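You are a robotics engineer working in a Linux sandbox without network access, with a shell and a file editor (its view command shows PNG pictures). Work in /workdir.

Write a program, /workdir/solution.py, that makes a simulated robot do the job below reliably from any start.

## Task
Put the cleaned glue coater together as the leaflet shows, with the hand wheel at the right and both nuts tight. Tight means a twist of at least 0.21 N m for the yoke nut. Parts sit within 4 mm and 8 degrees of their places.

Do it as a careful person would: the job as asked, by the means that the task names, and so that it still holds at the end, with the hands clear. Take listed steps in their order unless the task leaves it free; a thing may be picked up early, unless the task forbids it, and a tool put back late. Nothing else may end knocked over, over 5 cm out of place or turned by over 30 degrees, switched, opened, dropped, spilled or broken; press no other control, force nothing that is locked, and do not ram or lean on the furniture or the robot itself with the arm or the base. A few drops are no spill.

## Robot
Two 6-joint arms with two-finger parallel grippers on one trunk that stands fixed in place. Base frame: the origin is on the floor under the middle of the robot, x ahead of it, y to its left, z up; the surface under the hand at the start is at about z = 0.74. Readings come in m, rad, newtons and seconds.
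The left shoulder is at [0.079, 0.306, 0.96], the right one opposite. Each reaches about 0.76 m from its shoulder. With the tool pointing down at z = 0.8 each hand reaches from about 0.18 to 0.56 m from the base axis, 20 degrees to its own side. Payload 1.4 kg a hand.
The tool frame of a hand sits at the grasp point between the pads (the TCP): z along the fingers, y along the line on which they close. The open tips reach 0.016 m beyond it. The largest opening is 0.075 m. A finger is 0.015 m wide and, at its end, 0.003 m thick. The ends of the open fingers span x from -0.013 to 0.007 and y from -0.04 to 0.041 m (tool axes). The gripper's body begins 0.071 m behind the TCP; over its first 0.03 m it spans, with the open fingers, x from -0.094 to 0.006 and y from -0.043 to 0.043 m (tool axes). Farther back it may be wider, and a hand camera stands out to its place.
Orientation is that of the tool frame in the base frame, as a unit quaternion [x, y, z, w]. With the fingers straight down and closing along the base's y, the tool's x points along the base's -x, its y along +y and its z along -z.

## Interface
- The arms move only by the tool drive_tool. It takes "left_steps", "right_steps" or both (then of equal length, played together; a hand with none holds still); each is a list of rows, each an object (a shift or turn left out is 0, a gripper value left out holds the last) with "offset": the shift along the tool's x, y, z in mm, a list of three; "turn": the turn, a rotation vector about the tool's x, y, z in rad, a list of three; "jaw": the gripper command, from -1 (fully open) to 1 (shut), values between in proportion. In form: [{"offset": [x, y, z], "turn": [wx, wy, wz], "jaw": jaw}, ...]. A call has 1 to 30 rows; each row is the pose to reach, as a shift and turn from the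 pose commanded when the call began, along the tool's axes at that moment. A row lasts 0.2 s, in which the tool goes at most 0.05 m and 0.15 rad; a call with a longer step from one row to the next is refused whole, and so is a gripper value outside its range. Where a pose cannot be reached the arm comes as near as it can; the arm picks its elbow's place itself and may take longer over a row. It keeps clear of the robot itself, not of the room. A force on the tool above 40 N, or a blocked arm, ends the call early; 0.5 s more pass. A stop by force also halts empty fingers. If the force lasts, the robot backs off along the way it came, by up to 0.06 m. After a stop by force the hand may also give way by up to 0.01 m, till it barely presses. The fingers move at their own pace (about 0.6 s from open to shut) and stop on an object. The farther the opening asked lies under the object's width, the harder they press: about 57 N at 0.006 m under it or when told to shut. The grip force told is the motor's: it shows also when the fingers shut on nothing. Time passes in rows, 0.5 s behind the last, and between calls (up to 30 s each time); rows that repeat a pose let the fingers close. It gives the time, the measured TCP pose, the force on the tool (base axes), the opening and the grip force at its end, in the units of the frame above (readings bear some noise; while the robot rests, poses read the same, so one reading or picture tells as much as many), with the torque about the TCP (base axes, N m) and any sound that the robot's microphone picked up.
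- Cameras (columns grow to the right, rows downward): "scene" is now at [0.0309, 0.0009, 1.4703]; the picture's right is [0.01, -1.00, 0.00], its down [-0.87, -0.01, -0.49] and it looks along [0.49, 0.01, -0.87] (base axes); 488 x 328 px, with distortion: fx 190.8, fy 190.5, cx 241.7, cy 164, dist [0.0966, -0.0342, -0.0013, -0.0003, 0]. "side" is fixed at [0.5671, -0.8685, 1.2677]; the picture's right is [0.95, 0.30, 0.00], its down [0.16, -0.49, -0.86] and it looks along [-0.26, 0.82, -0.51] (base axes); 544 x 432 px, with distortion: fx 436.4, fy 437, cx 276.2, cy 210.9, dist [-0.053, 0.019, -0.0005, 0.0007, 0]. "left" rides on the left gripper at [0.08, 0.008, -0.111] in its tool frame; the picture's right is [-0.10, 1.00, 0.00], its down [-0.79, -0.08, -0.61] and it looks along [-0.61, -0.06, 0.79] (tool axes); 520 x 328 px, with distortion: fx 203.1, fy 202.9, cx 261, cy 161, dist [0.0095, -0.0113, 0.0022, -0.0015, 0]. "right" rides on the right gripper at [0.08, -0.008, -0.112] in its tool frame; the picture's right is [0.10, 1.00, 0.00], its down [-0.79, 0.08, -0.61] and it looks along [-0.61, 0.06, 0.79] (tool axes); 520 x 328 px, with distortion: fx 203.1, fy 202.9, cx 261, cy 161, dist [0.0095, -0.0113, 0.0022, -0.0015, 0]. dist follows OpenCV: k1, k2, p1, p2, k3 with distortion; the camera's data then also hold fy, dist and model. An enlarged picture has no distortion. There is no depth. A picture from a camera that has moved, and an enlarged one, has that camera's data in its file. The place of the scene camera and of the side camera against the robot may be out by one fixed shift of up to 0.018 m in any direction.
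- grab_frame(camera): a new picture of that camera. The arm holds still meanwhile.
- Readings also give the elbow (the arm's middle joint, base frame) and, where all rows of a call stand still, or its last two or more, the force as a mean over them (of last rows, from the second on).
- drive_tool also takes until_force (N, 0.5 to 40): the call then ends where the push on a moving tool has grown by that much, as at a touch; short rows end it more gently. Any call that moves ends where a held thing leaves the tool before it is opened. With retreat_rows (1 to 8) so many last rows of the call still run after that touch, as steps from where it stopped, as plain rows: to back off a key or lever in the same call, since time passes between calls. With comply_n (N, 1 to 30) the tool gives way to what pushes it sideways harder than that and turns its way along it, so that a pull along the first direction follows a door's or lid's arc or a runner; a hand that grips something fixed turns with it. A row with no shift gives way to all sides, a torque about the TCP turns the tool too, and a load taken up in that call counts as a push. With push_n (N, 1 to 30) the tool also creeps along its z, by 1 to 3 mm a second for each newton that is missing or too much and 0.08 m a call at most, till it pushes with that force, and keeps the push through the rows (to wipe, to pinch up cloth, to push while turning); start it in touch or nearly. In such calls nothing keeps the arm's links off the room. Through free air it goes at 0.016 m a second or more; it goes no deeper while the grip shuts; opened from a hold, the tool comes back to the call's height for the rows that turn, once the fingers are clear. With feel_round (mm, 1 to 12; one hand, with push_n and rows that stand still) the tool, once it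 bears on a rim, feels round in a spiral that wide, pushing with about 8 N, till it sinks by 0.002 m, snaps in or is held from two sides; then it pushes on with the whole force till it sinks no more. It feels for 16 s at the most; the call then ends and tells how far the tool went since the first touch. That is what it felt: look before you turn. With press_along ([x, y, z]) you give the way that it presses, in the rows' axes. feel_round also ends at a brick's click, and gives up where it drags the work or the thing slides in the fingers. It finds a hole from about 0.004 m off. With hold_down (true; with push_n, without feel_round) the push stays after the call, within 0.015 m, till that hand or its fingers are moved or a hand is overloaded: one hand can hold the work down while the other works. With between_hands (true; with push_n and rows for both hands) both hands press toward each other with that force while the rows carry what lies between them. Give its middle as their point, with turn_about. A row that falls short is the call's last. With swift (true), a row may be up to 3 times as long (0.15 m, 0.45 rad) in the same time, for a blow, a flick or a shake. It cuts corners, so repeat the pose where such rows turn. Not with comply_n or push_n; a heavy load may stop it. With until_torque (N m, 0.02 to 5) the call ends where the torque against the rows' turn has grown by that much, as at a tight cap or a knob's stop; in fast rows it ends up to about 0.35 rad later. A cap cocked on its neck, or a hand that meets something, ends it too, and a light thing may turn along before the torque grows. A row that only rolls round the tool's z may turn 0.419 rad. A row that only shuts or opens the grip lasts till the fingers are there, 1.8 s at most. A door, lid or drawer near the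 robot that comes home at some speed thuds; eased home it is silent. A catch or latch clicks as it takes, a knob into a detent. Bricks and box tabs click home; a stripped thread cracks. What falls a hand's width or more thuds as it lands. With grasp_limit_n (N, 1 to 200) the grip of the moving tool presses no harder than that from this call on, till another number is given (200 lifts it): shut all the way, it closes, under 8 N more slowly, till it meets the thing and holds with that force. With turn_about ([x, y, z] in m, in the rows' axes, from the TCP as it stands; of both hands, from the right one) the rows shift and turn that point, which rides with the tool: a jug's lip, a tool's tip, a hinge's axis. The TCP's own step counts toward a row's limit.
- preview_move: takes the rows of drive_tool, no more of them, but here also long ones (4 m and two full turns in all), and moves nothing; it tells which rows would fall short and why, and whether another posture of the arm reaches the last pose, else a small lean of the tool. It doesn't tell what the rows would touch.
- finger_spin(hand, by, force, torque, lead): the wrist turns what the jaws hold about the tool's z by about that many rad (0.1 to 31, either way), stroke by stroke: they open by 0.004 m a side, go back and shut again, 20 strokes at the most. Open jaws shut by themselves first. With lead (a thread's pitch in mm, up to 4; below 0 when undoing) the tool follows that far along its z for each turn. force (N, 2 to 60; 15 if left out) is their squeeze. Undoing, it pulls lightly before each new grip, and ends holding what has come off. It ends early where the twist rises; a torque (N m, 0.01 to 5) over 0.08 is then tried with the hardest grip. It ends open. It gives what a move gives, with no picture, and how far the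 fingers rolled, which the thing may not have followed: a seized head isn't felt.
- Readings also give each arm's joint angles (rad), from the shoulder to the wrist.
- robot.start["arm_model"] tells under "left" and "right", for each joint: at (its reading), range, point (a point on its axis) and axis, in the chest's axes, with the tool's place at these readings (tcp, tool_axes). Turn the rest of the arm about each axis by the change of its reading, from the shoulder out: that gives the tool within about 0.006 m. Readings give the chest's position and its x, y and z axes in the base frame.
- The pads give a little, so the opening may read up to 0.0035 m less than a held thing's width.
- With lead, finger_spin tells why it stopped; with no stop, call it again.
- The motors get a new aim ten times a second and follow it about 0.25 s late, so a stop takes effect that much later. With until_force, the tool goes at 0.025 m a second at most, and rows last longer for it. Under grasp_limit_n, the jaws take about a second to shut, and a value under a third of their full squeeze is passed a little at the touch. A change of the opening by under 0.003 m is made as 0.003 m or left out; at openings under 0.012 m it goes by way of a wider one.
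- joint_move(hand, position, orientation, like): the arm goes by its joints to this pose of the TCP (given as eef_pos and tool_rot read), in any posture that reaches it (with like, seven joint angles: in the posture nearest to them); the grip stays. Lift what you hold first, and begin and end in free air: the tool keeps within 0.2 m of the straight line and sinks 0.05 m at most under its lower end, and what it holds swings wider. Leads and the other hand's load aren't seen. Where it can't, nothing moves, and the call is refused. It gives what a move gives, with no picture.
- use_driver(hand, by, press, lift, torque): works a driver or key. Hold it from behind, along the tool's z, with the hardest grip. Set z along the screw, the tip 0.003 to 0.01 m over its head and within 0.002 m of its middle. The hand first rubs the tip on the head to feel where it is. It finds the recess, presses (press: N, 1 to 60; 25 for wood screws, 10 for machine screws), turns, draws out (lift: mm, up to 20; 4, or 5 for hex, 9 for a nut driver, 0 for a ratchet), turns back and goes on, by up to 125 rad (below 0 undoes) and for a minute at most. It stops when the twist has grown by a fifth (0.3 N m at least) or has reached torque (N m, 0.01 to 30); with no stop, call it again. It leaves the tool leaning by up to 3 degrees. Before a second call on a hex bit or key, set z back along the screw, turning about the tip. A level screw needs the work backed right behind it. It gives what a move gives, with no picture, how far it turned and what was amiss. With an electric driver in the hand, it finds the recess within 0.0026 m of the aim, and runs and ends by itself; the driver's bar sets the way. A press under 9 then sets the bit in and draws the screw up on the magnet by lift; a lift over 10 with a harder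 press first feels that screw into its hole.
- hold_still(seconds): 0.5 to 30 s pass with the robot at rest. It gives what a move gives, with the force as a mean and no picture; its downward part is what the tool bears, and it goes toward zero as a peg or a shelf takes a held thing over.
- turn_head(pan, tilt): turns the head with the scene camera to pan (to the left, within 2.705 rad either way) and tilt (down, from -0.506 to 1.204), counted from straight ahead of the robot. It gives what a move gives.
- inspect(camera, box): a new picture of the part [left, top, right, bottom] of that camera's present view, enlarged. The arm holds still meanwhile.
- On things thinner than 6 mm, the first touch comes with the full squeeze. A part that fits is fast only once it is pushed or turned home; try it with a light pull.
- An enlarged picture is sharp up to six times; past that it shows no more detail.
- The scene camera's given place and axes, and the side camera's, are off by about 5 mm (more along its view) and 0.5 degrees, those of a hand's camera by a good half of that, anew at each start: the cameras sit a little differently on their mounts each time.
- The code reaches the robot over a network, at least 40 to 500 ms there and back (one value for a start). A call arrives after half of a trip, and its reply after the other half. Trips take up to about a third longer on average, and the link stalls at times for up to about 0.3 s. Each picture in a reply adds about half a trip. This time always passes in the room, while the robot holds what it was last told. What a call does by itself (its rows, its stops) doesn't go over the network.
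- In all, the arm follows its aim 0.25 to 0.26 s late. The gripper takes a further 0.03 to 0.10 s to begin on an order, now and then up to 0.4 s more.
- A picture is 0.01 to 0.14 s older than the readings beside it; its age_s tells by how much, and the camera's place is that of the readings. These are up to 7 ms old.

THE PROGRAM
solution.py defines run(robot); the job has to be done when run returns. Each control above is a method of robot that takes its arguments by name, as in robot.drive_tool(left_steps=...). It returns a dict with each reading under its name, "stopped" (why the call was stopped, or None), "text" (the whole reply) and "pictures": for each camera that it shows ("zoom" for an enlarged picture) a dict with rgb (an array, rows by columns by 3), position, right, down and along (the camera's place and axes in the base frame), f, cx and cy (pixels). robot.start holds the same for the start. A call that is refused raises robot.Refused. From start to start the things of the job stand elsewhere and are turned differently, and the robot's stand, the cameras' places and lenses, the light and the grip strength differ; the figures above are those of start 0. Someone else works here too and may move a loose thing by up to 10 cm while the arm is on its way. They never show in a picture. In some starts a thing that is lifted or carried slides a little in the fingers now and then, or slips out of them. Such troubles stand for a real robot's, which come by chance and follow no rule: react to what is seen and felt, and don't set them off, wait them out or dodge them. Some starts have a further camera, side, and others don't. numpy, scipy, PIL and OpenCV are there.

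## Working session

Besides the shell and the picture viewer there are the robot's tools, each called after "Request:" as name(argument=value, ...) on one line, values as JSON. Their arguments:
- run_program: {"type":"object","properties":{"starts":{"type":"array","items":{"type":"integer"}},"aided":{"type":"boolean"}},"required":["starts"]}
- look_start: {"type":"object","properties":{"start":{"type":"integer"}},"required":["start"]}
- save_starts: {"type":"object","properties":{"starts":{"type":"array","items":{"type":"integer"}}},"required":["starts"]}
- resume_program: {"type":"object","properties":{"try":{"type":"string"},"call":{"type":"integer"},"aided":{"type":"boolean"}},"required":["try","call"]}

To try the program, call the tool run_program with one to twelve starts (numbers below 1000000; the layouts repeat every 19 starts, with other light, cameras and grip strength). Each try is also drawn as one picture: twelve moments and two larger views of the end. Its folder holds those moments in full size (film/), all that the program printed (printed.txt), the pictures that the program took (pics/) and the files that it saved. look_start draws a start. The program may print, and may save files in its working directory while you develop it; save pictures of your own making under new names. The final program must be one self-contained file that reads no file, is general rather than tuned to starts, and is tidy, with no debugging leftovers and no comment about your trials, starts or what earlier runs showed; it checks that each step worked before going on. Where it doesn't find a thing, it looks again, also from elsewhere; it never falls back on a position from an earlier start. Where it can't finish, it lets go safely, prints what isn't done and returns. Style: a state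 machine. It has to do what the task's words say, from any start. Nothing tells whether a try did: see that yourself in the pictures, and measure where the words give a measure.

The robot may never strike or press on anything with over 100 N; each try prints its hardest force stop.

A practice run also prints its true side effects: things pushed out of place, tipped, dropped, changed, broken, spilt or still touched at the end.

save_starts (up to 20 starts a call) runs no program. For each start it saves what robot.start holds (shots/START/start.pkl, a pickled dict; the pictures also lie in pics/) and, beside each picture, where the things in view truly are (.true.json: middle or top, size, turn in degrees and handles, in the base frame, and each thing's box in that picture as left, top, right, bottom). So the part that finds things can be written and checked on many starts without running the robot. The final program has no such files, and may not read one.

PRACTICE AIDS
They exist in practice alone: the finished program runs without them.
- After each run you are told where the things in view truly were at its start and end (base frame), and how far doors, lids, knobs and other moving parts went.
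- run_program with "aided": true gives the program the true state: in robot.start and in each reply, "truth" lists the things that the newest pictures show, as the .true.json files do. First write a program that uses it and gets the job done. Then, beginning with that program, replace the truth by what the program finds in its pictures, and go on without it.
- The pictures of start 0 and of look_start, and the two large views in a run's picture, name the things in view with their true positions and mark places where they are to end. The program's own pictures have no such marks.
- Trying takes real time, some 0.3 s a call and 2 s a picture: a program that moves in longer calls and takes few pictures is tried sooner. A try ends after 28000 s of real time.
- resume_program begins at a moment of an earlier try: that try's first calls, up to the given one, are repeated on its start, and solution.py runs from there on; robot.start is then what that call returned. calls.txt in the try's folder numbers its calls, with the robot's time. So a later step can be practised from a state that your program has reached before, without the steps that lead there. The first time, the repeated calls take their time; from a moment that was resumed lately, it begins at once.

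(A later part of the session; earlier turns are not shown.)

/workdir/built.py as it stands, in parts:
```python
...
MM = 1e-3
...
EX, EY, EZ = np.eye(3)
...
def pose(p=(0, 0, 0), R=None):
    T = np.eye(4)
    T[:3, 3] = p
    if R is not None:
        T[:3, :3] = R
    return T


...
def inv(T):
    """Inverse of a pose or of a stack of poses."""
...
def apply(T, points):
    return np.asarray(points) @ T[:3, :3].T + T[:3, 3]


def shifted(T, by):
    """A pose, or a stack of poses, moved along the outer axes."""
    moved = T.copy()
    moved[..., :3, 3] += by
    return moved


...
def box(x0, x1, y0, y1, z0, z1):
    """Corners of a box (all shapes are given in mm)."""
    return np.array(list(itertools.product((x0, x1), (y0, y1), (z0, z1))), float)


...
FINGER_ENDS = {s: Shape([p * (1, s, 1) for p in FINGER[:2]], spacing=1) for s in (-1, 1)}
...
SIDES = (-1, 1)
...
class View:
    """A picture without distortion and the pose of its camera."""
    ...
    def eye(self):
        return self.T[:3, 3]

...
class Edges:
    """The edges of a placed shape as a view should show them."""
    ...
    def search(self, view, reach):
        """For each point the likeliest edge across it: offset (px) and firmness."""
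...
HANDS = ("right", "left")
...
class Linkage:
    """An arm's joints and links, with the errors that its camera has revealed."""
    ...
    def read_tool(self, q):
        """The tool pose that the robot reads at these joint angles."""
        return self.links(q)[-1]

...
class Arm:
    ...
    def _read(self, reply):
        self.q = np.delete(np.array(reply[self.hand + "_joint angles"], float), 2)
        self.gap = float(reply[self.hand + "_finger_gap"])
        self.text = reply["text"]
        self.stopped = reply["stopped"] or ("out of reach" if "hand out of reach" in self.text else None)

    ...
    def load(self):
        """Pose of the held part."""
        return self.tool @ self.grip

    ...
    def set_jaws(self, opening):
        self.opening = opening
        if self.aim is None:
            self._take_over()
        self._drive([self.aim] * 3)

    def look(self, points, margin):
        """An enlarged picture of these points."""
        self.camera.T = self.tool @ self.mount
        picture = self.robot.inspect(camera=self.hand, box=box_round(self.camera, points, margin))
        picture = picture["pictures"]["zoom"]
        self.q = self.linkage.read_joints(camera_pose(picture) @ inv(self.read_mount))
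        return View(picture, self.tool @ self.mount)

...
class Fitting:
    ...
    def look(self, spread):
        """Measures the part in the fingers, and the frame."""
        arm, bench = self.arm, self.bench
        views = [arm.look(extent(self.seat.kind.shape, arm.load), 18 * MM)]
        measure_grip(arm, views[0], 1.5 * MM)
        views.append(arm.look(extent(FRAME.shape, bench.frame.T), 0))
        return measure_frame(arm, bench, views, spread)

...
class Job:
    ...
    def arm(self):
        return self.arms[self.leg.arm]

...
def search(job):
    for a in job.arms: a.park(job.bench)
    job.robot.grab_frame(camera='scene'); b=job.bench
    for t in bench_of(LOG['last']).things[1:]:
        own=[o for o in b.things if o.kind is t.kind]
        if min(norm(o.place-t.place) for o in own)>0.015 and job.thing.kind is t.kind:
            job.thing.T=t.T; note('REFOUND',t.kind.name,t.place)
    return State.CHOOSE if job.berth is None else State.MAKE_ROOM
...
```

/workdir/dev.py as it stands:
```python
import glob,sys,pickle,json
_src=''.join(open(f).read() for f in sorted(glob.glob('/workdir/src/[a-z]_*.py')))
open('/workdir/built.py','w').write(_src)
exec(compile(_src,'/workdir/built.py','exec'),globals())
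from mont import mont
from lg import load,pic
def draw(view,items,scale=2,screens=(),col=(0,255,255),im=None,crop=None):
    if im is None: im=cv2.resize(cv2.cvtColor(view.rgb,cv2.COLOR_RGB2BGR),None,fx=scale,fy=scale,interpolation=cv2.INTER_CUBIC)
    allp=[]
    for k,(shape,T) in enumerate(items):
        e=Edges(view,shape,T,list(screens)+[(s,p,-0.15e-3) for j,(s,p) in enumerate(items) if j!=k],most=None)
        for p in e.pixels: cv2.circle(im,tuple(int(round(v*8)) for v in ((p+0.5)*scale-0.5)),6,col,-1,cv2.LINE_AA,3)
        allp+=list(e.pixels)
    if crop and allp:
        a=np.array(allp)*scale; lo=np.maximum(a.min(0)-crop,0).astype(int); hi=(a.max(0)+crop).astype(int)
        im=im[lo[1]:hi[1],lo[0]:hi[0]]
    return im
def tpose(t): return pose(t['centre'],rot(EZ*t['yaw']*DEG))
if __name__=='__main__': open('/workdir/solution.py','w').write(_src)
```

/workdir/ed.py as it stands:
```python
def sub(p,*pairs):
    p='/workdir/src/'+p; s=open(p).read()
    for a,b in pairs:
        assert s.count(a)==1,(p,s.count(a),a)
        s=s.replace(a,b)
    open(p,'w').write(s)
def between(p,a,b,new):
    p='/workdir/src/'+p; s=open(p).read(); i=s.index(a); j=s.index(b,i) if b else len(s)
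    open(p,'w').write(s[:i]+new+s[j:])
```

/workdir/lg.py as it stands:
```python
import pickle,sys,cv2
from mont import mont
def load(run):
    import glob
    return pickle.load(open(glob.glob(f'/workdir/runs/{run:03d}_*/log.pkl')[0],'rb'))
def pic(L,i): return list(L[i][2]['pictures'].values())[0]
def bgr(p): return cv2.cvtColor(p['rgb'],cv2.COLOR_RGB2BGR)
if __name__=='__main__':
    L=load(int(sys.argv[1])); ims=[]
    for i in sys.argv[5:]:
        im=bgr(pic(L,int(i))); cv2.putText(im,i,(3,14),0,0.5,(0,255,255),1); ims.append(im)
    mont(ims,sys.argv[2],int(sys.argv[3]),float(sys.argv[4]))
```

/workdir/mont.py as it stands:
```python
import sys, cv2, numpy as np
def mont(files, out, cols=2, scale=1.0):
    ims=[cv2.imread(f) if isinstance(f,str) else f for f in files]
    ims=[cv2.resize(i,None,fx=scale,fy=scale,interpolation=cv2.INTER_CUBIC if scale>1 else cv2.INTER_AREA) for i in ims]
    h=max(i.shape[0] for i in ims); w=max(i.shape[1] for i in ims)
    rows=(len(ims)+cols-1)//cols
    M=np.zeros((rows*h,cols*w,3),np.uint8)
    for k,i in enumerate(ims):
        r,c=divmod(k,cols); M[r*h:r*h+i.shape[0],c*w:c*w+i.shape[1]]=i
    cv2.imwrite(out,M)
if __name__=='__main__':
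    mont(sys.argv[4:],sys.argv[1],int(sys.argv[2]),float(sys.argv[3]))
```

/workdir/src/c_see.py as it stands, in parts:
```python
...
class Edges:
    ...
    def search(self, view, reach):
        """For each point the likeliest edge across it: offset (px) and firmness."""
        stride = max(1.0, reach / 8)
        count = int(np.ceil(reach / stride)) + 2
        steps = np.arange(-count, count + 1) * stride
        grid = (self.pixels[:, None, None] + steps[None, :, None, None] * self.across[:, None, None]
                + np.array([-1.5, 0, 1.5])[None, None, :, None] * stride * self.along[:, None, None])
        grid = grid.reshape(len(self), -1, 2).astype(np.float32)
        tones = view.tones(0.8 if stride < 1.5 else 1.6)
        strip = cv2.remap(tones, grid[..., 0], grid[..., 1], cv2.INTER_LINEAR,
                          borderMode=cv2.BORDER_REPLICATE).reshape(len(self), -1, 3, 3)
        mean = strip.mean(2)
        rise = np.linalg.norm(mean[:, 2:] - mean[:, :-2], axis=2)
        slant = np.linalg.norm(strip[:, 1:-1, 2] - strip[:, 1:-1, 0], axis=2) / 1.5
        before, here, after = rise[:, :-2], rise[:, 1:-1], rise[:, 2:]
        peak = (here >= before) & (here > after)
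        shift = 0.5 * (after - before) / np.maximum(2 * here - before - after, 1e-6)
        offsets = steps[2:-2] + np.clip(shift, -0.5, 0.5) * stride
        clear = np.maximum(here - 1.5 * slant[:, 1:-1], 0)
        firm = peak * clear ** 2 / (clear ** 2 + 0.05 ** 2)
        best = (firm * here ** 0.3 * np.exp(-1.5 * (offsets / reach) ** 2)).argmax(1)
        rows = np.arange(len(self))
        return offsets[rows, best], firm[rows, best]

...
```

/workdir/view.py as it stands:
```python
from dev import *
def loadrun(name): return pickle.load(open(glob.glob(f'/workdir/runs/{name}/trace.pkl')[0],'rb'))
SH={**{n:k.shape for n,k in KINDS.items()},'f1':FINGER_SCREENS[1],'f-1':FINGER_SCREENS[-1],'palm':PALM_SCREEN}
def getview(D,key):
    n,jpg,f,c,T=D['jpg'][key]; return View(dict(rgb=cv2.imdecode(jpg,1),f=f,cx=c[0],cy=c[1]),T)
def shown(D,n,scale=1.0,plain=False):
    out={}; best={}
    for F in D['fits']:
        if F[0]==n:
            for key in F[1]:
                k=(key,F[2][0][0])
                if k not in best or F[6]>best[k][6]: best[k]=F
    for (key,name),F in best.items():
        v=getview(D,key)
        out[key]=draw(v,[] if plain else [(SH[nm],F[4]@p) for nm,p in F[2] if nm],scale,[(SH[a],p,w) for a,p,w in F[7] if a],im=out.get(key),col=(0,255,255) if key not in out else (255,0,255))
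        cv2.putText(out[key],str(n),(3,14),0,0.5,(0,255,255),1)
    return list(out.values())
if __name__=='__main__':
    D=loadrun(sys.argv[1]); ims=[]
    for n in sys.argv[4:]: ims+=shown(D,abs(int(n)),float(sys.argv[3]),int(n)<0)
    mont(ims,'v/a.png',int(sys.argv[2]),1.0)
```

Request:
run_program(starts=[11,18], aided=true)

```text
start 11: the program ran to its end; ended at 556 s after 291 calls; force stops 0; side effects: coater mid0 is still touched; picture: runs/015_start11/film.png
truly, at the start (base frame, m): coater frame middle [0.499, 0.113, 0.814], turned -1.0 degrees; glue trough middle [0.324, 0.551, 0.757], turned 3.0 degrees; feed table middle [0.301, 0.294, 0.773], turned 98.0 degrees; steel roller middle [0.43, 0.382, 0.777], turned -90.0 degrees; rubber roller middle [0.51, 0.393, 0.777], turned -90.0 degrees; yoke middle [0.584, 0.383, 0.761], turned -90.0 degrees; lower bearing middle [0.3, -0.164, 0.757], turned -178.0 degrees; middle bearing middle [0.588, -0.322, 0.77], turned 36.0 degrees; upper bearing middle [0.396, -0.348, 0.759], turned 128.0 degrees; spring sleeve middle [0.289, -0.075, 0.759], turned -49.0 degrees; lower bearing middle [0.439, -0.076, 0.757], turned -44.0 degrees; middle bearing middle [0.331, -0.331, 0.77], turned -35.0 degrees; upper bearing middle [0.419, -0.253, 0.761], turned -153.0 degrees; spring sleeve middle [0.475, -0.231, 0.759], turned -135.0 degrees; yoke nut middle [0.705, -0.155, 0.748], turned 88.0 degrees; yoke nut middle [0.538, -0.195, 0.757], turned 30.0 degrees
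truly, at the end (base frame, m): coater frame middle [0.397, 0.048, 0.814], turned 0.0 degrees; glue trough middle [0.393, 0.066, 0.768], turned -1.0 degrees; feed table middle [0.301, 0.294, 0.773], turned 98.0 degrees; steel roller middle [0.405, 0.065, 0.787], turned 0.0 degrees; rubber roller middle [0.51, 0.393, 0.777], turned -90.0 degrees; yoke middle [0.584, 0.383, 0.761], turned -90.0 degrees; lower bearing middle [0.319, 0.066, 0.776], turned 180.0 degrees; middle bearing middle [0.48, 0.066, 0.907], turned 173.0 degrees; upper bearing middle [0.396, -0.348, 0.759], turned 128.0 degrees; spring sleeve middle [0.289, -0.075, 0.759], turned -49.0 degrees; lower bearing middle [0.475, 0.065, 0.776], turned 0.0 degrees; middle bearing middle [0.331, -0.331, 0.77], turned -35.0 degrees; upper bearing middle [0.419, -0.253, 0.761], turned -153.0 degrees; spring sleeve middle [0.475, -0.231, 0.759], turned -135.0 degrees; yoke nut middle [0.705, -0.155, 0.748], turned 88.0 degrees; yoke nut middle [0.538, -0.195, 0.757], turned 30.0 degrees

start 18: the program ran to its end; ended at 141 s after 60 calls; force stops 0; side effects: none; picture: runs/015_start18/film.png
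truly, at the start (base frame, m): coater frame middle [0.556, 0.047, 0.814], turned -99.0 degrees; glue trough middle [0.371, 0.407, 0.76], turned 38.0 degrees; feed table middle [0.371, 0.203, 0.773], turned -100.0 degrees; steel roller middle [0.476, 0.354, 0.777], turned -90.0 degrees; rubber roller middle [0.556, 0.365, 0.777], turned -90.0 degrees; yoke middle [0.63, 0.355, 0.761], turned -90.0 degrees; lower bearing middle [0.517, -0.394, 0.755], turned -128.0 degrees; middle bearing middle [0.473, -0.202, 0.77], turned -174.0 degrees; upper bearing middle [0.368, -0.175, 0.761], turned -98.0 degrees; spring sleeve middle [0.339, -0.399, 0.75], turned -92.0 degrees; lower bearing middle [0.534, -0.098, 0.757], turned -82.0 degrees; middle bearing middle [0.43, -0.201, 0.77], turned -146.0 degrees; upper bearing middle [0.492, -0.251, 0.761], turned 147.0 degrees; spring sleeve middle [0.507, -0.298, 0.759], turned -138.0 degrees; yoke nut middle [0.601, -0.232, 0.757], turned 117.0 degrees; yoke nut middle [0.611, -0.356, 0.757], turned -125.0 degrees
truly, at the end (base frame, m): coater frame middle [0.556, 0.047, 0.814], turned -99.0 degrees; glue trough middle [0.371, 0.407, 0.76], turned 38.0 degrees; feed table middle [0.371, 0.203, 0.773], turned -100.0 degrees; steel roller middle [0.476, 0.354, 0.777], turned -90.0 degrees; rubber roller middle [0.556, 0.365, 0.777], turned -90.0 degrees; yoke middle [0.63, 0.355, 0.761], turned -90.0 degrees; lower bearing middle [0.517, -0.394, 0.755], turned -128.0 degrees; middle bearing middle [0.473, -0.202, 0.77], turned -174.0 degrees; upper bearing middle [0.368, -0.175, 0.761], turned -98.0 degrees; spring sleeve middle [0.339, -0.399, 0.75], turned -92.0 degrees; lower bearing middle [0.534, -0.098, 0.757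], turned -82.0 degrees; middle bearing middle [0.43, -0.201, 0.77], turned -146.0 degrees; upper bearing middle [0.492, -0.251, 0.761], turned 147.0 degrees; spring sleeve middle [0.507, -0.298, 0.759], turned -138.0 degrees; yoke nut middle [0.601, -0.232, 0.757], turned 117.0 degrees; yoke nut middle [0.611, -0.356, 0.757], turned -125.0 degrees
```

```bash
cd /workdir; grep -v "calibrate\|STATE" runs/015_start11/notes.txt | cut -c1-190; echo; tail -4 runs/015_start18/notes.txt
```

```text
62 PULL [0.499 0.131 0.74 ] [0.389 0.061 0.74 ] ('left', np.float64(0.049), array([ 0.   , -0.05 ,  0.034]))
64 take frame 0.62 [ 1.1  0.9  1.9 -0.1 -0.6  0.5]
68   settled [-0.5  1.4 -2.9  0.1  0.2  0.2]
69   gap 49.0 49.0
70   pull 7.48 [106.9  68.    2.2  -0.4  -0.7  -0. ]
71   pull 9.65 [106.4  67.9   2.9  -0.2  -1.2   0.1]
72   pull 11.64 [104.8  67.1   2.3  -0.5  -1.3   0. ]
73   pull 13.22 [101.1  64.6   2.9  -0.2  -1.1  -0.1]
74   pull 14.57 [96.3 61.   2.6 -0.4 -1.  -0.2]
75   pull 15.63 [89.2 57.2  2.7 -0.1 -0.4 -0.1]
76   pull 16.56 [82.1 52.1  3.1 -0.2 -0.4 -0. ]
77   pull 17.23 [73.1 46.7  2.9 -0.2 -0.1  0.2]
78   pull 17.55 [62.  40.1  3.3 -0.4  0.1  0.3]
79   pull 17.7 [50.2 32.5  4.  -0.4  0.5  0.6]
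80   pull 17.72 [37.5 24.9  3.3 -0.7  0.5  0.6]
81   pull 17.87 [26.  16.9  3.6 -0.9  0.4  0.8]
82   pull 17.92 [13.8  8.7  4.  -0.9  0.6  0.8]
83   pull 18.11 [ 2.3  1.1  4.4 -0.9  0.5  0.9]
89 find frame 0.65 [ 4.2 -0.3  1.9 -0.5 -0.4 -1.1]
90    TRUE [0.397 0.066 0.74 ] 0.0 0 believed [0.397 0.066 0.742] -0.38
90 PLAN trough 1 left 1.5 -2.73 0.0 0.67
93 take trough 0.06 [  9.3 -13.3   8.6  -2.6  -2.8  -2.8]
93 TROUBLE the trough is not where it was
95 REFOUND trough [0.377 0.631 0.751]
95 PLAN trough 1 left 1.5 -2.44 15.0 15.44
97 take trough 0.47 [ 2.2  1.9  0.8 -0.4 -0.5  0.1]
101   settled [ 0.2  0.3  0.8  0.2  0.  -0.1]
102   gap 2.3 1.5
104 grip 0.41 [-1.5 -0.   1.9  1.  -0.8 -0.7]
107 grip 0.51 [-0.6 -0.5  1.8  0.4  0.2  0. ]
108 frame 0.7 [-0.3  0.5 -1.1  0.5  0.2 -0.2]
110 grip 0.27 [-0.1  0.1 -0.1 -0.   0.6  0.4]
111 frame 0.68 [-0.5  0.3  0.2  0.  -0.   0.1]
117 frame 0.66 [ 0.2 -1.6  0.5 -0.1 -0.  -0.2]
118 CHECK trough 0.67 948.13 [-2.3  1.4  0.7 -0.2  0.9  0.2]
120 frame 0.62 [-0.1  1.6 -0.6 -0.  -0.1 -0.1]
121 CHECK trough 0.66 1313.4 [-2.6 -1.7  1.1 -1.9  2.   1.1]
123 frame 0.6 [-2.3 -1.1  0.  -0.1  0.4  0.1]
124 CHECK trough 0.66 1758.55 [-3.7  0.5  2.8 -0.   1.   1.5]
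126 frame 0.64 [ 1.6 -0.1 -0.9  0.4 -0.5 -0.2]
127 CHECK trough 0.65 1704.52 [-3.8 -0.   2.9 -1.4  3.7 -1. ]
128 NOT SEATED
129    TRUE glue trough [-4.  0. 28.] -1.0 3
129 PLAN lower bearing 1 right 20.0 -3.02 10.0 10.14
133 take lower bearing 0.82 [-1.8  3.5 -1.6  0.8  0.1  0.5]
135   settled [ 0.2  0.2 -0.1  0.1 -0.   0.1]
136   gap 19.0 20.0
138 grip 0.49 [-1.2  1.1 -0.4  0.3  0.3  0.3]
140 grip 0.47 [-0.1  0.1  0.4 -0.3  0.1 -0.2]
141 frame 0.7 [1.9 0.8 0.9 0.1 0.2 0.1]
143 grip 0.43 [ 0.1 -0.  -0.1  0.   0.1 -0.1]
144 frame 0.72 [-0.3 -0.2 -1.   0.1  0.2 -0.1]
151   catch [ 3. -3.] [-4.5  9. ] [ 2.631 -2.198  5.576] [ 3.545 -1.075 -0.623] [-0.21   2.179 -1.172] [ -0.479   1.194 -22.61 ]
153 grip 0.18 [ 1.5  0.5 -0.2  0.1  0.4 -0.4]
154 frame 0.67 [ 0.3 -0.2  1.2 -0.  -0.1  0.1]
154   depth [ -3.95    1.348 -23.666] [-0.3  1.2  0.2]
155   down 50.0 [ 0.159  0.863 50.716]
160 frame 0.72 [ 0.9  0.1  0.5  0.1 -0.  -0.1]
161 CHECK lower bearing 0.83 190.33 [ 0.1 -2.1  4.4  1.   0.7  0.3]
163 frame 0.48 [ 0.3  1.4 -1.1 -0.1  0.3  0.3]
164 CHECK lower bearing 0.79 503.07 [-3.6  0.1 -0.1 -0.2 -1.4  0.3]
167 frame 0.66 [-2.1  0.6 -1.3  0.2 -0.2 -0.3]
168 CHECK lower bearing 0.78 353.62 [-1.1  0.1 -1.  -0.9  3.8  0.3]
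169    TRUE lower bearing [-78.   0.  36.] -180.0 0
169 PLAN lower bearing 1 right 20.0 -3.31 45.0 45.45
171 take lower bearing 0.78 [ 0.1  1.2  0.2  0.2 -0.1 -0.3]
173   settled [-0.3 -0.3  0.2  0.1  0.3 -0.1]
174   gap 18.6 20.0
176 grip 0.56 [-0.1  1.   1.1 -0.4  0.2 -0.3]
178 grip 0.53 [ 0.2  0.1 -0.2 -0.5 -0.2 -0.3]
179 frame 0.71 [-1.7  0.2  1.1  0.2  0.1  0.7]
181 grip 0.51 [-0.2  0.2  0.3 -0.6  0.1 -0.3]
182 frame 0.67 [-0.1 -0.3 -0.1 -0.1  0.  -0.1]
188   catch [ 3. -3.] [-4.5  9. ] [ 2.181 -2.745  6.839] [ 3.491 -1.513 -0.856] [-1.582  3.006 -5.271] [  1.42   -0.714 -20.341]
190 grip 0.36 [ 2.8 -0.  -1.2 -0.2  4.4 -0.8]
191 frame 0.52 [ 1.7 -1.4  0.2 -0.2 -0.4 -0.6]
191   depth [ -2.651  -2.295 -20.785] [-4.3  0.9  1.3]
192   down 30.0 [-0.923  0.843 46.038]
197 frame 0.7 [ 0.7 -1.2  1.   0.2  0.2  0.1]
198 CHECK lower bearing 0.78 216.44 [ 0.5  1.7 -1.  -0.6  0.4  0.2]
199    TRUE lower bearing [-78.   0.  36.] -180.0 0
199    TRUE lower bearing [78. -1. 36.] 0.0 0
199 PLAN steel roller 1 left 40.0 -2.54 17.96 15.18
203 take steel roller 0.55 [-1.1 -2.7 -0.9  0.2  0.2 -0.4]
205   settled [ 0.4  0.3  0.9  0.3  0.1 -0.1]
206   gap 39.5 40.0
208 grip 0.58 [ 0.9 -0.1 -2.  -0.   0.5 -0. ]
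211 grip 0.58 [-0.3 -0.  -0.   0.1 -0.7 -0.1]
212 frame 0.67 [-0.6  0.5 -0.8 -0.6 -0.1 -0.1]
214 grip 0.45 [ 0.3  0.1 -0.7 -0.   0.4  0.2]
215 frame 0.68 [ 0.6  0.9  0.5 -0.   0.   0.1]
221 frame 0.6 [-0.9 -1.4  0.1  0.   0.1 -0. ]
222 CHECK steel roller 0.66 732.16 [-3.2 -0.4  4.9  0.   2.8  0.1]
225 frame 0.66 [-1.3 -0.1 -2.1  0.1 -0.  -0.3]
226 CHECK steel roller 0.64 803.92 [-2.7 -0.   6.5  0.   2.7  0.4]
229 frame 0.67 [ 0.9 -0.4  0.7 -0.2 -0.   0.2]
230 CHECK steel roller 0.63 718.27 [-2.1  0.   5.3  0.   0.4  0.3]
233 frame 0.68 [-0.5  0.5  0.1 -0.1 -0.3  0.6]
234 CHECK steel roller 0.41 1075.11 [-2.2  0.4  0.8  0.   1.2 -1. ]
235    TRUE steel roller [ 8. -1. 47.] 0.0 10
235 PLAN middle bearing 1 right 20.0 -1.78 45.0 44.73
239 take middle bearing 0.8 [ 0.2 -1.9 -0.3 -0.2 -0.4 -0.3]
242   settled [-0.2  1.1 -0.   0.2  0.1  0.1]
243   gap 19.8 20.0
245 grip 0.54 [ 4.   1.9 -4.2 -1.9  1.6 -1.4]
248 grip 0.47 [ 0.2  0.  -0.9 -0.5  0.7 -0.7]
249 frame 0.71 [ 0.1  2.4 -0.6  0.7  0.3  0.1]
251 grip 0.49 [-0.   0.1 -0.2 -0.6 -1.2 -0.2]
252 frame 0.66 [ 0.8 -1.3  0.5  0.1  0.3 -0.3]
259   catch [ 3. -3.] [-4.5  9. ] [ 3.163 -1.921  5.08 ] [ 2.955 -2.997  1.64 ] [-1.246  1.078  1.031] [-1.592  6.731 -1.996]
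261 grip 0.49 [-0.3  0.   0.3  0.1 -0.  -0.1]
262 frame 0.64 [-0.6  0.2  0.   0.   0.1  0.1]
262   depth [-4.149  7.082  0.78 ] [2.5 0.  1.2]
264 grip 0.49 [ 0.1  0.2 -0.  -0.4 -0.  -0.7]
265 frame 0.66 [-1.2  1.   0.1  0.   0.  -0. ]
272   catch [-3.  3.] [ 4.5 -9. ] [-1.704  1.894  5.284] [-2.269  1.926 -3.496] [ 2.637 -4.421 -3.463] [-1.388  1.665 -4.53 ]
274 grip 0.46 [-0.2  0.1  0.2 -0.4  0.  -0.2]
275 frame 0.69 [ 0.3  0.  -0.   0.1 -0.  -0. ]
275   depth [-4.243  1.906 -1.17 ] [0.8 0.3 1.1]
277 grip 0.47 [-0.2  0.2  0.2 -0.4 -0.1 -0.5]
278 frame 0.6 [-0.5  0.6  0.5  0.2  0.2 -0.1]
285   catch [3. 3.] [4.5 9. ] [ 3.318  3.287 10.678] [2.526 3.853 1.995] [0.662 0.152 1.053] [-0.338  1.393  0.378]
287 grip 0.46 [ 0.2  0.  -0.3 -0.2  0.2 -0.2]
288 frame 0.55 [ 0.4 -1.1 -1.3 -0.1 -0.3 -0.5]
288   depth [-1.92   3.469  8.897] [0.1 1.3 0.8]
290 grip 0.47 [ 0.1  0.  -0.1 -0.1 -0.2 -0.1]
291 frame 0.32 [ 0.8  0.6 -1.2  0.5 -0.1 -0.6]
291 TROUBLE the frame does not show where it should

59 calibrate left 6 0.67 [-2.  -1.7 -0.7 -0.   0.2  0. ]
60 STATE MAKE_ROOM
60 STATE CHOOSE
60 TROUBLE no way is found to bring the trough to its place
```

```bash
cd /workdir; OMP_NUM_THREADS=1 python3 view.py 015_start11 3 1.1 245 251 261 262 288 161
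```

```text
(no output)
```

View /workdir/v/a.png

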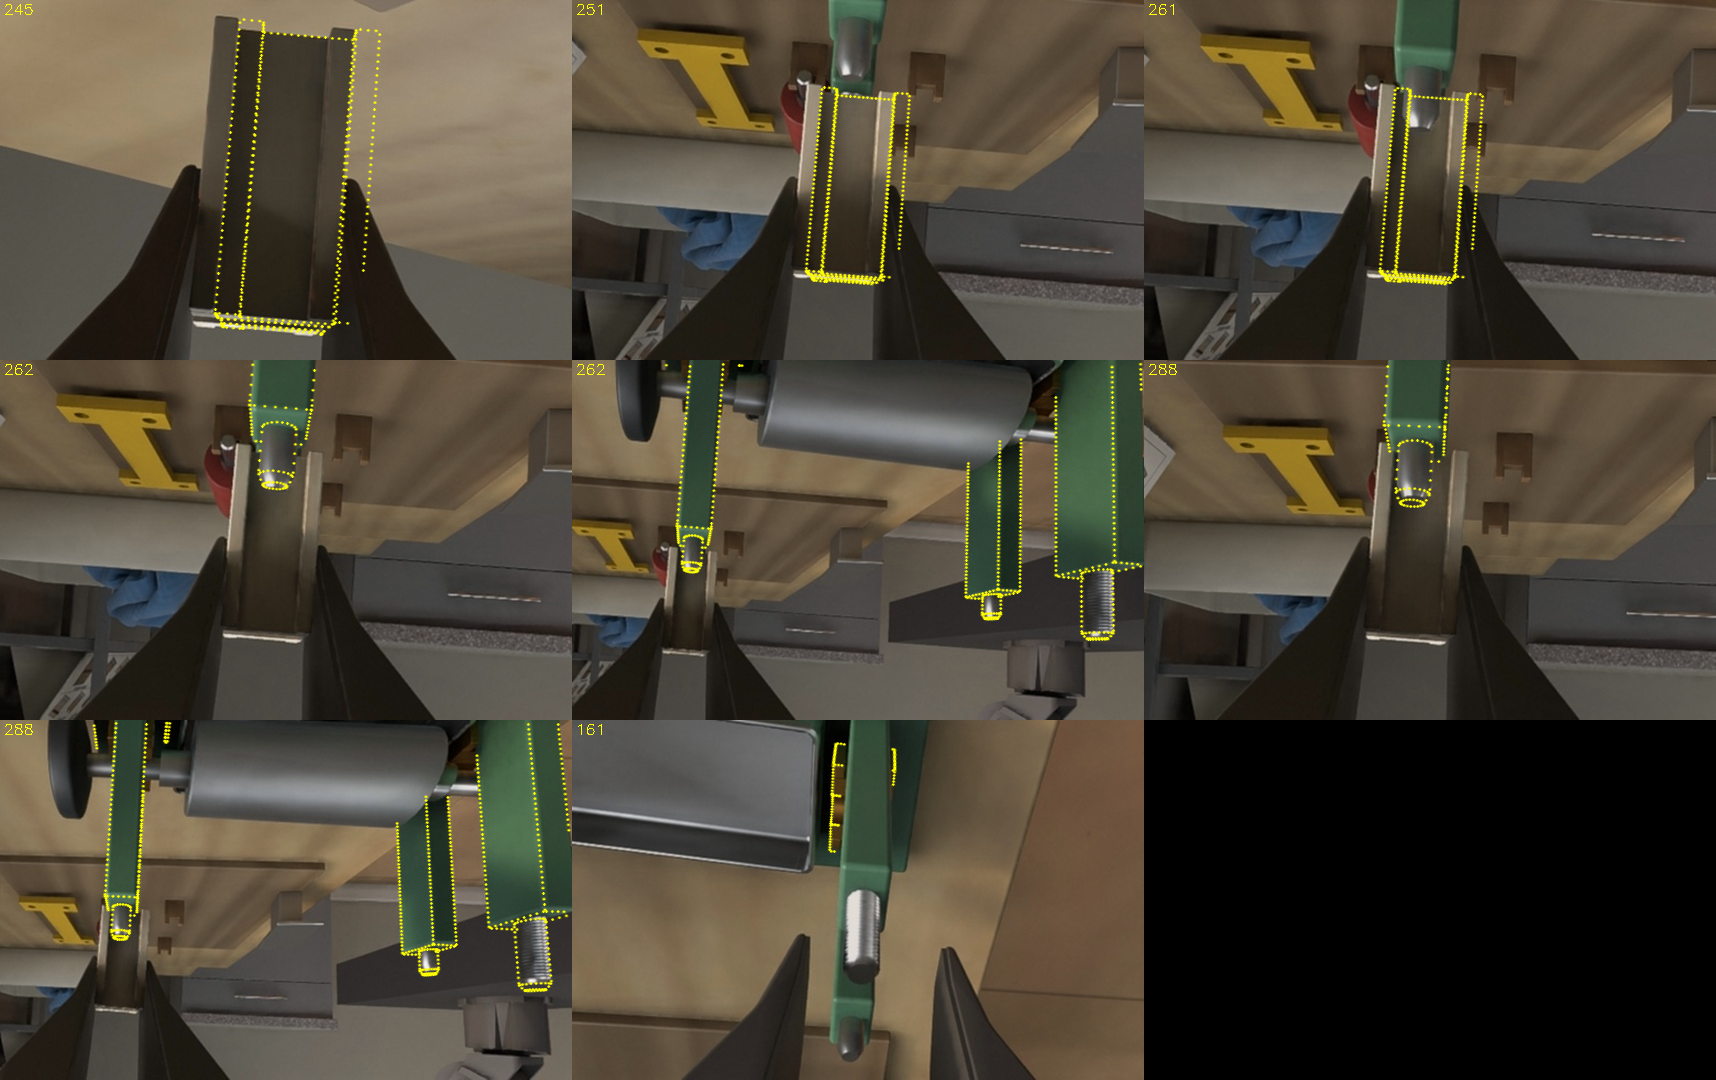

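```bash
cd /workdir; OMP_NUM_THREADS=1 python3 view.py 015_start11 4 0.9 97 104 110 124 138 143 176 208 214 226 164 198
```

```text
(no output)
```

View /workdir/v/a.png

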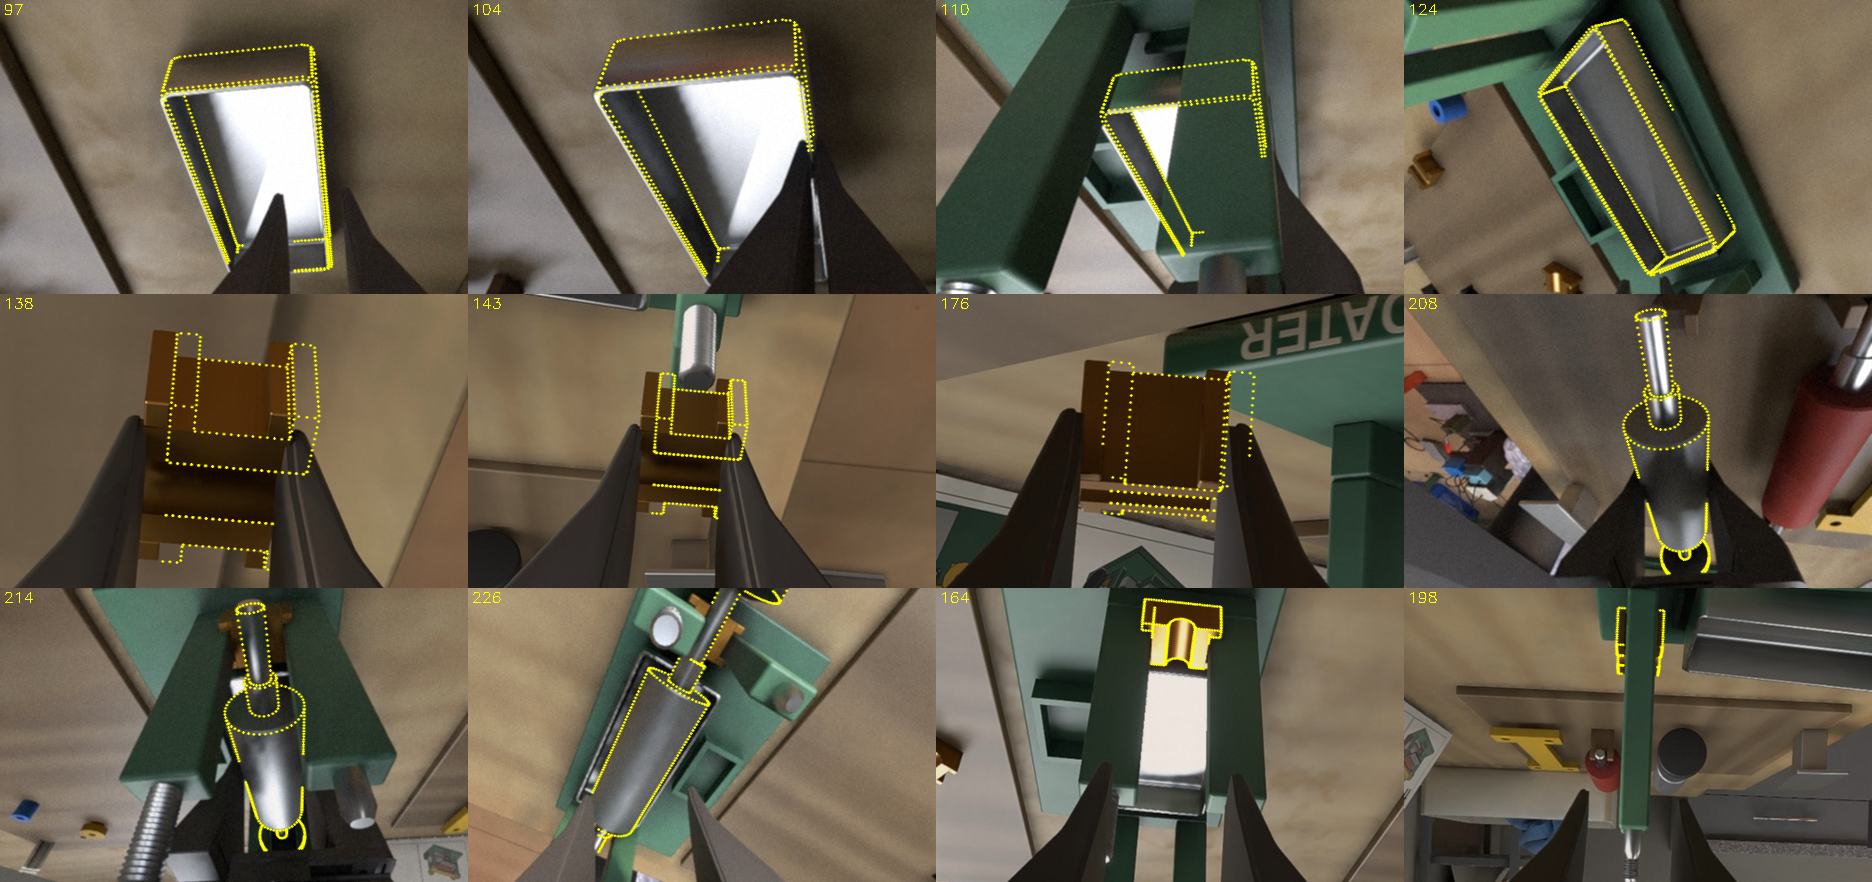

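```bash
cd /workdir; ls runs/015_start11/pics | sed -n '28,44p' | tr '\n' ' '; cat runs/015_start11/pics/$(ls runs/015_start11/pics | grep zoom.json | sed -n 14p) | tr -d ' \n' | cut -c1-600; echo; sed -n 15,26p runs/015_start11/calls.txt | tr '\n' ';'; ls runs/015_start11/pics | wc -l; du -sh runs
```

```text
017_zoom.png 018_zoom.json 018_zoom.png 019_zoom.json 019_zoom.png 020_zoom.json 020_zoom.png 021_zoom.json 021_zoom.png 022_zoom.json 022_zoom.png 023_zoom.json 023_zoom.png 026_zoom.json 026_zoom.png 028_zoom.json 028_zoom.png {"position":[0.0352,0.0023,1.4746],"right":[0.0282,-0.9996,0.0],"down":[-0.8415,-0.0238,-0.5398],"along":[0.5396,0.0152,-0.8418],"f":1113.2,"cx":-677.2,"cy":93.7,"age_s":0.022}

15 15.3 s inspect;16 15.7 s inspect;17 15.9 s inspect;18 16.2 s inspect;19 16.6 s inspect;20 16.8 s inspect;21 17.1 s inspect;22 19.7 s drive_tool;23 19.9 s inspect;24 21.5 s drive_tool;25 21.7 s inspect;26 30.4 s drive_tool;234
584M	runs
```

```bash
cd /workdir; cat > /tmp/e.py <<'E'
from ed import *
between('g_measure.py','def find_mount','def at_tool','''def finger_shift(sights):
    """How far fingers, seen at several openings, stand from where the camera's stated place has them."""
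    def settle(shift):
        for reach in np.array([2, 1.3, 0.9, 0.7, 0.7]) * MM:
            information, pull, score = np.eye(3) / (2.5 * MM) ** 2, -shift / (2.5 * MM) ** 2, 0.0
            for (view, gap), s in itertools.product(sights, SIDES):
                wide = reach * view.f / 0.14
                edges = Edges(view, FINGER_ENDS[s], pose(shift + s * gap / 2 * EY), most=None)
                offset, firm = edges.search(view, wide)
                near_tip = FINGER_ENDS[s].points[edges.index, 2] > -33 * MM
                weight = edges.weight / 12 * firm * edges.outline * near_tip / (1 + (2 * offset / wide) ** 2) ** 2
                slopes = edges.slopes(view, np.zeros(3))[:, :3]
                information, pull = information + slopes.T * weight @ slopes, pull + slopes.T * weight @ offset
                score += weight.sum()
            shift = shift + np.linalg.solve(information, pull)
        return score, shift

    down = sights[0][0].T[:3, 1]
    starts = [(a * EY + b * down) * 2.2 * MM for a in range(-3, 4) for b in range(-2, 3, 2)]
    return max(map(settle, starts), key=lambda found: found[0])[1]


def find_mount(arm):
    """Measures where the camera sits on the gripper, by the outline of the fingers."""
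    sights = []
    for opening in (20 * MM, 45 * MM):
        arm.set_jaws(opening)
        tips = box(-30, 6, -opening / MM / 2 - 8, opening / MM / 2 + 8, -20, 16) * MM
        view = arm.look(apply(arm.tool, tips), 5 * MM)
        view.T = arm.read_mount
        sights.append((view, opening))
    arm.mount = shifted(arm.read_mount, -finger_shift(sights))


''')
E
python3 /tmp/e.py; cat > /tmp/m.py <<'E'
from dev import *
import os
def picture(run,n):
    j=json.load(open(f'{run}/pics/{n:03d}_zoom.json')); j['rgb']=cv2.imread(f'{run}/pics/{n:03d}_zoom.png')[...,::-1].copy(); return j
ims=[]
for run in sorted(glob.glob('runs/01[1245]*')):
    D=pickle.load(open(run+'/trace.pkl','rb')); tr=D['trace']
    for hand in HANDS:
        idx=[i for i,t in enumerate(tr) if t[0]=='inspect' and t[1]['camera']==hand][:2]
        S=[]
        for i,gap in zip(idx,(.02,.045)):
            q=np.delete(np.array(tr[i-1][2][hand+'_joint angles']),2); p=picture(run,i+1); v=View(p); v.T=inv(Linkage(hand).read_tool(q))@v.T; S.append((v,gap))
        t0=time.time(); sh=finger_shift(S); old=[l for l in open(run+'/notes.txt') if 'mount' in l]
        print(run,hand,(-sh*1000).round(1),old[HANDS.index(hand)].strip()[:30] if old else '',round(time.time()-t0,1),[tr[i-1][2][hand+'_finger_gap'] for i in idx])
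        if '015' in run: ims+=[draw(v,[(FINGER_ENDS[s],pose(sh+s*g/2*EY)) for s in SIDES],0.9) for v,g in S]
mont(ims,'v/a.png',4,1.0)
E
OMP_NUM_THREADS=1 python3 /tmp/m.py
```

```text
Traceback (most recent call last):
  File "/tmp/m.py", line 7, in <module>
    D=pickle.load(open(run+'/trace.pkl','rb')); tr=D['trace']
                                                   ~^^^^^^^^^
TypeError: list indices must be integers or slices, not str
```

View /workdir/v/a.png

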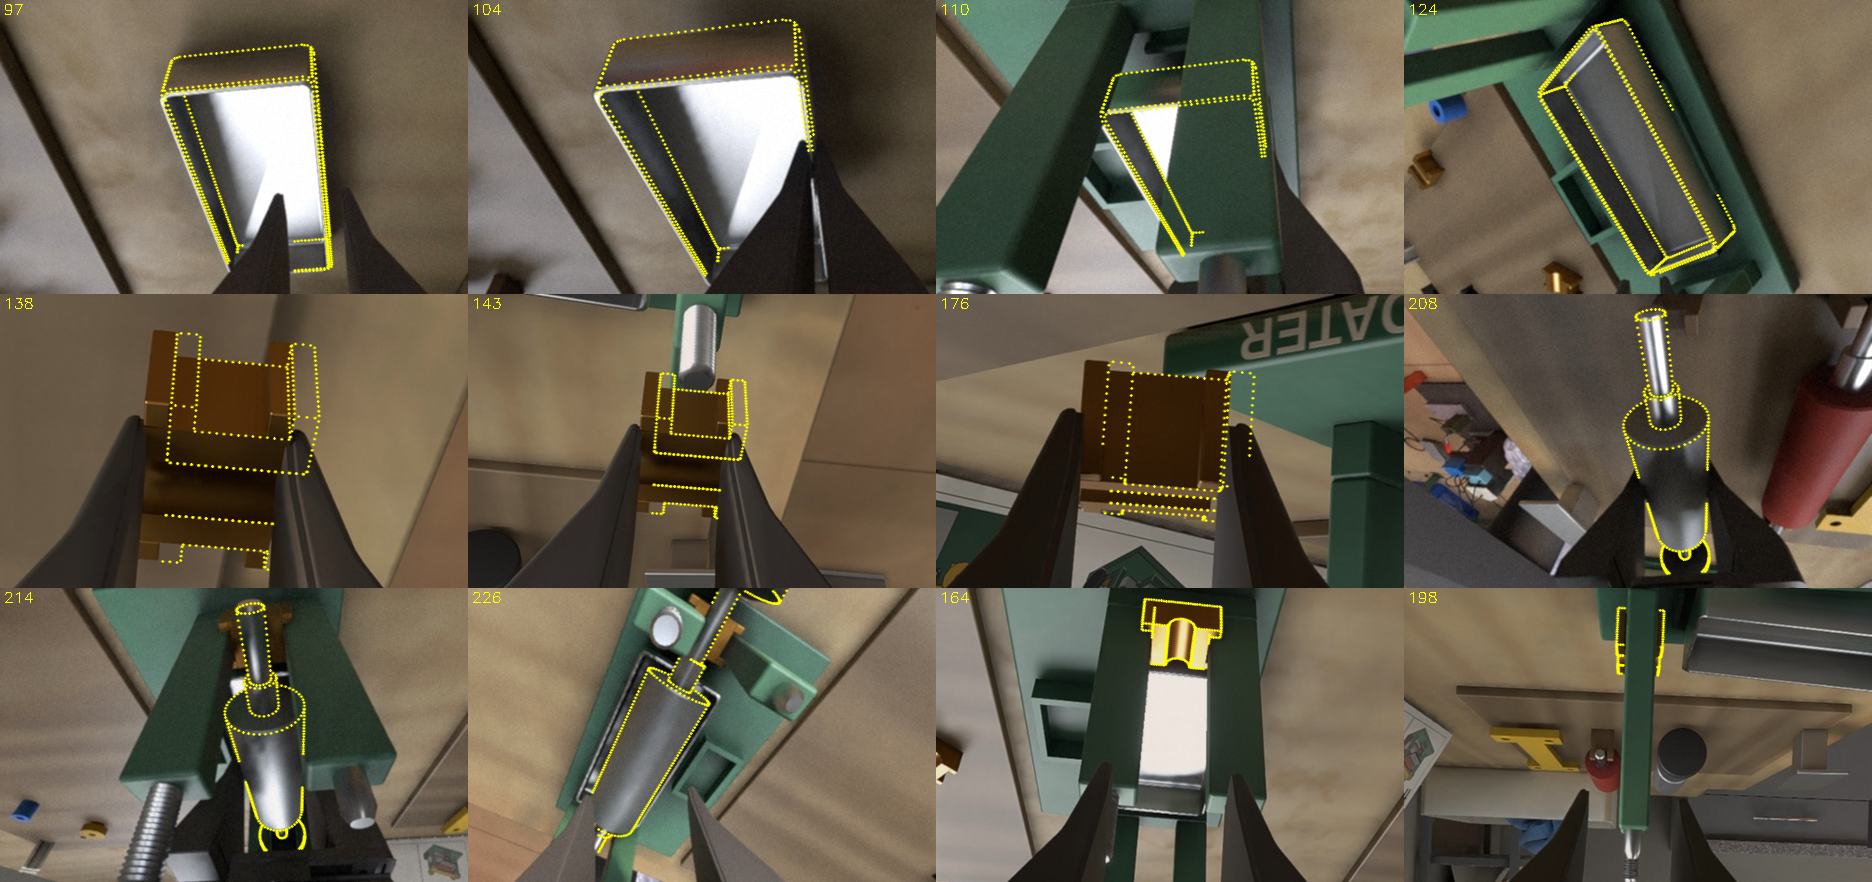

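```bash
cd /workdir; sed -i 's/01\[1245\]/01[245]/' /tmp/m.py; OMP_NUM_THREADS=1 python3 /tmp/m.py
```

```text
Traceback (most recent call last):
  File "/tmp/m.py", line 13, in <module>
    t0=time.time(); sh=finger_shift(S); old=[l for l in open(run+'/notes.txt') if 'mount' in l]
                       ~~~~~~~~~~~~^^^
  File "/workdir/built.py", line 1569, in finger_shift
    return max(map(settle, starts), key=lambda found: found[0])[1]
           ~~~^^^^^^^^^^^^^^^^^^^^^^^^^^^^^^^^^^^^^^^^^^^^^^^^^
  File "/workdir/built.py", line 1558, in settle
    offset, firm = edges.search(view, wide)
                   ~~~~~~~~~~~~^^^^^^^^^^^^
  File "/workdir/built.py", line 638, in search
    grid = grid.reshape(len(self), -1, 2).astype(np.float32)
           ~~~~~~~~~~~~^^^^^^^^^^^^^^^^^^
ValueError: cannot reshape array of size 0 into shape (0,newaxis,2)
```

```bash
cd /workdir; python3 - <<'E'
from ed import *
sub('c_see.py',('''        stride = max(1.0, reach / 8)
''','''        if not len(self):
            return np.zeros(0), np.zeros(0)
        stride = max(1.0, reach / 8)
'''))
E
OMP_NUM_THREADS=1 python3 /tmp/m.py
```

```text
runs/012_start0 right [ 2.2 11.3  0.7] 22 mount [1.9 0.  0.  0.  0.   0.6 [0.0194, 0.0445]Traceback (most recent call last):
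  File "/tmp/m.py", line 12, in <module>
    q=np.delete(np.array(tr[i-1][2][hand+'_joint angles']),2); p=picture(run,i+1); v=View(p); v.T=inv(Linkage(hand).read_tool(q))@v.T; S.append((v,gap))
                                                                 ~~~~~~~^^^^^^^^^
  File "/tmp/m.py", line 4, in picture
    j=json.load(open(f'{run}/pics/{n:03d}_zoom.json')); j['rgb']=cv2.imread(f'{run}/pics/{n:03d}_zoom.png')[...,::-1].copy(); return j
                ~~~~^^^^^^^^^^^^^^^^^^^^^^^^^^^^^^^^^
FileNotFoundError: [Errno 2] No such file or directory: 'runs/012_start0/pics/043_zoom.json'
```

```bash
cd /workdir; python3 - <<'E'
s=open('/tmp/m.py').read()
s=s.replace("p=picture(run,i+1)","p=picture(run,sorted(int(os.path.basename(f)[:-10]) for f in glob.glob(run+'/pics/*_zoom.json'))[sum(t[0]=='inspect' for t in tr[:i])])")
open('/tmp/m.py','w').write(s)
E
OMP_NUM_THREADS=1 python3 /tmp/m.py
```

```text
runs/012_start0 right [ 3.1 -1.6 -1.6] 22 mount [1.9 0.  0.  0.  0.   1.0 [0.0194, 0.0445]
runs/012_start0 left [ 3.5  0.7 -0.3] 45 mount [3.9 0.2 0.5 0.  0.   0.9 [0.0202, 0.0452]
runs/012_start11 right [0.3 4.7 5.1] 25 mount [ 5.2  2.1 -6.4  0.   1.0 [0.0201, 0.0448]
runs/012_start11 left [ 2.2  0.5 -2.4] 46 mount [ 2.6  0.3 -2.6  0.   1.0 [0.0201, 0.0448]
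runs/012_start9 right [-2.   1.7  3.8] 22 mount [-3.1  0.1  3.4  0.   0.9 [0.0203, 0.0454]
runs/012_start9 left [ 0.2 -1.1 -0.4] 45 mount [ 0.9 -0.6 -0.8  0.   1.0 [0.02, 0.0449]
runs/014_start1 right [ 7.5  0.1 -2. ] 22 mount [ 7.4  1.8 -1.3  0.   0.9 [0.0203, 0.0454]
runs/014_start1 left [-1.3  0.   1.5] 44 mount [-1.5  0.1  1.4  0.   0.9 [0.0205, 0.0455]
runs/014_start11 right [0.3 5.  5. ] 25 mount [ 5.2  2.1 -6.4  0.   0.9 [0.0201, 0.0448]
runs/014_start11 left [ 2.1  0.6 -2.6] 44 mount [ 2.6  0.3 -2.6  0.   0.9 [0.0201, 0.0448]
runs/014_start4 right [-0.   2.   2.7] 22 mount [-3.7  0.6  3.7  0.   0.9 [0.0196, 0.0445]
runs/014_start4 left [ 4.1  1.  -2.1] 42 mount [ 4.9  1.  -2.4  0.   1.0 [0.0199, 0.0449]
runs/015_start11 right [0.2 4.9 4.8]  1.1 [0.0201, 0.0448]
runs/015_start11 left [ 2.1  0.3 -2.1]  1.0 [0.0201, 0.0448]
runs/015_start18 right [ 6.6  2.5 -3.5]  1.0 [0.0195, 0.0445]
runs/015_start18 left [-1.4 -0.3  0.6]  1.1 [0.02, 0.045]
```

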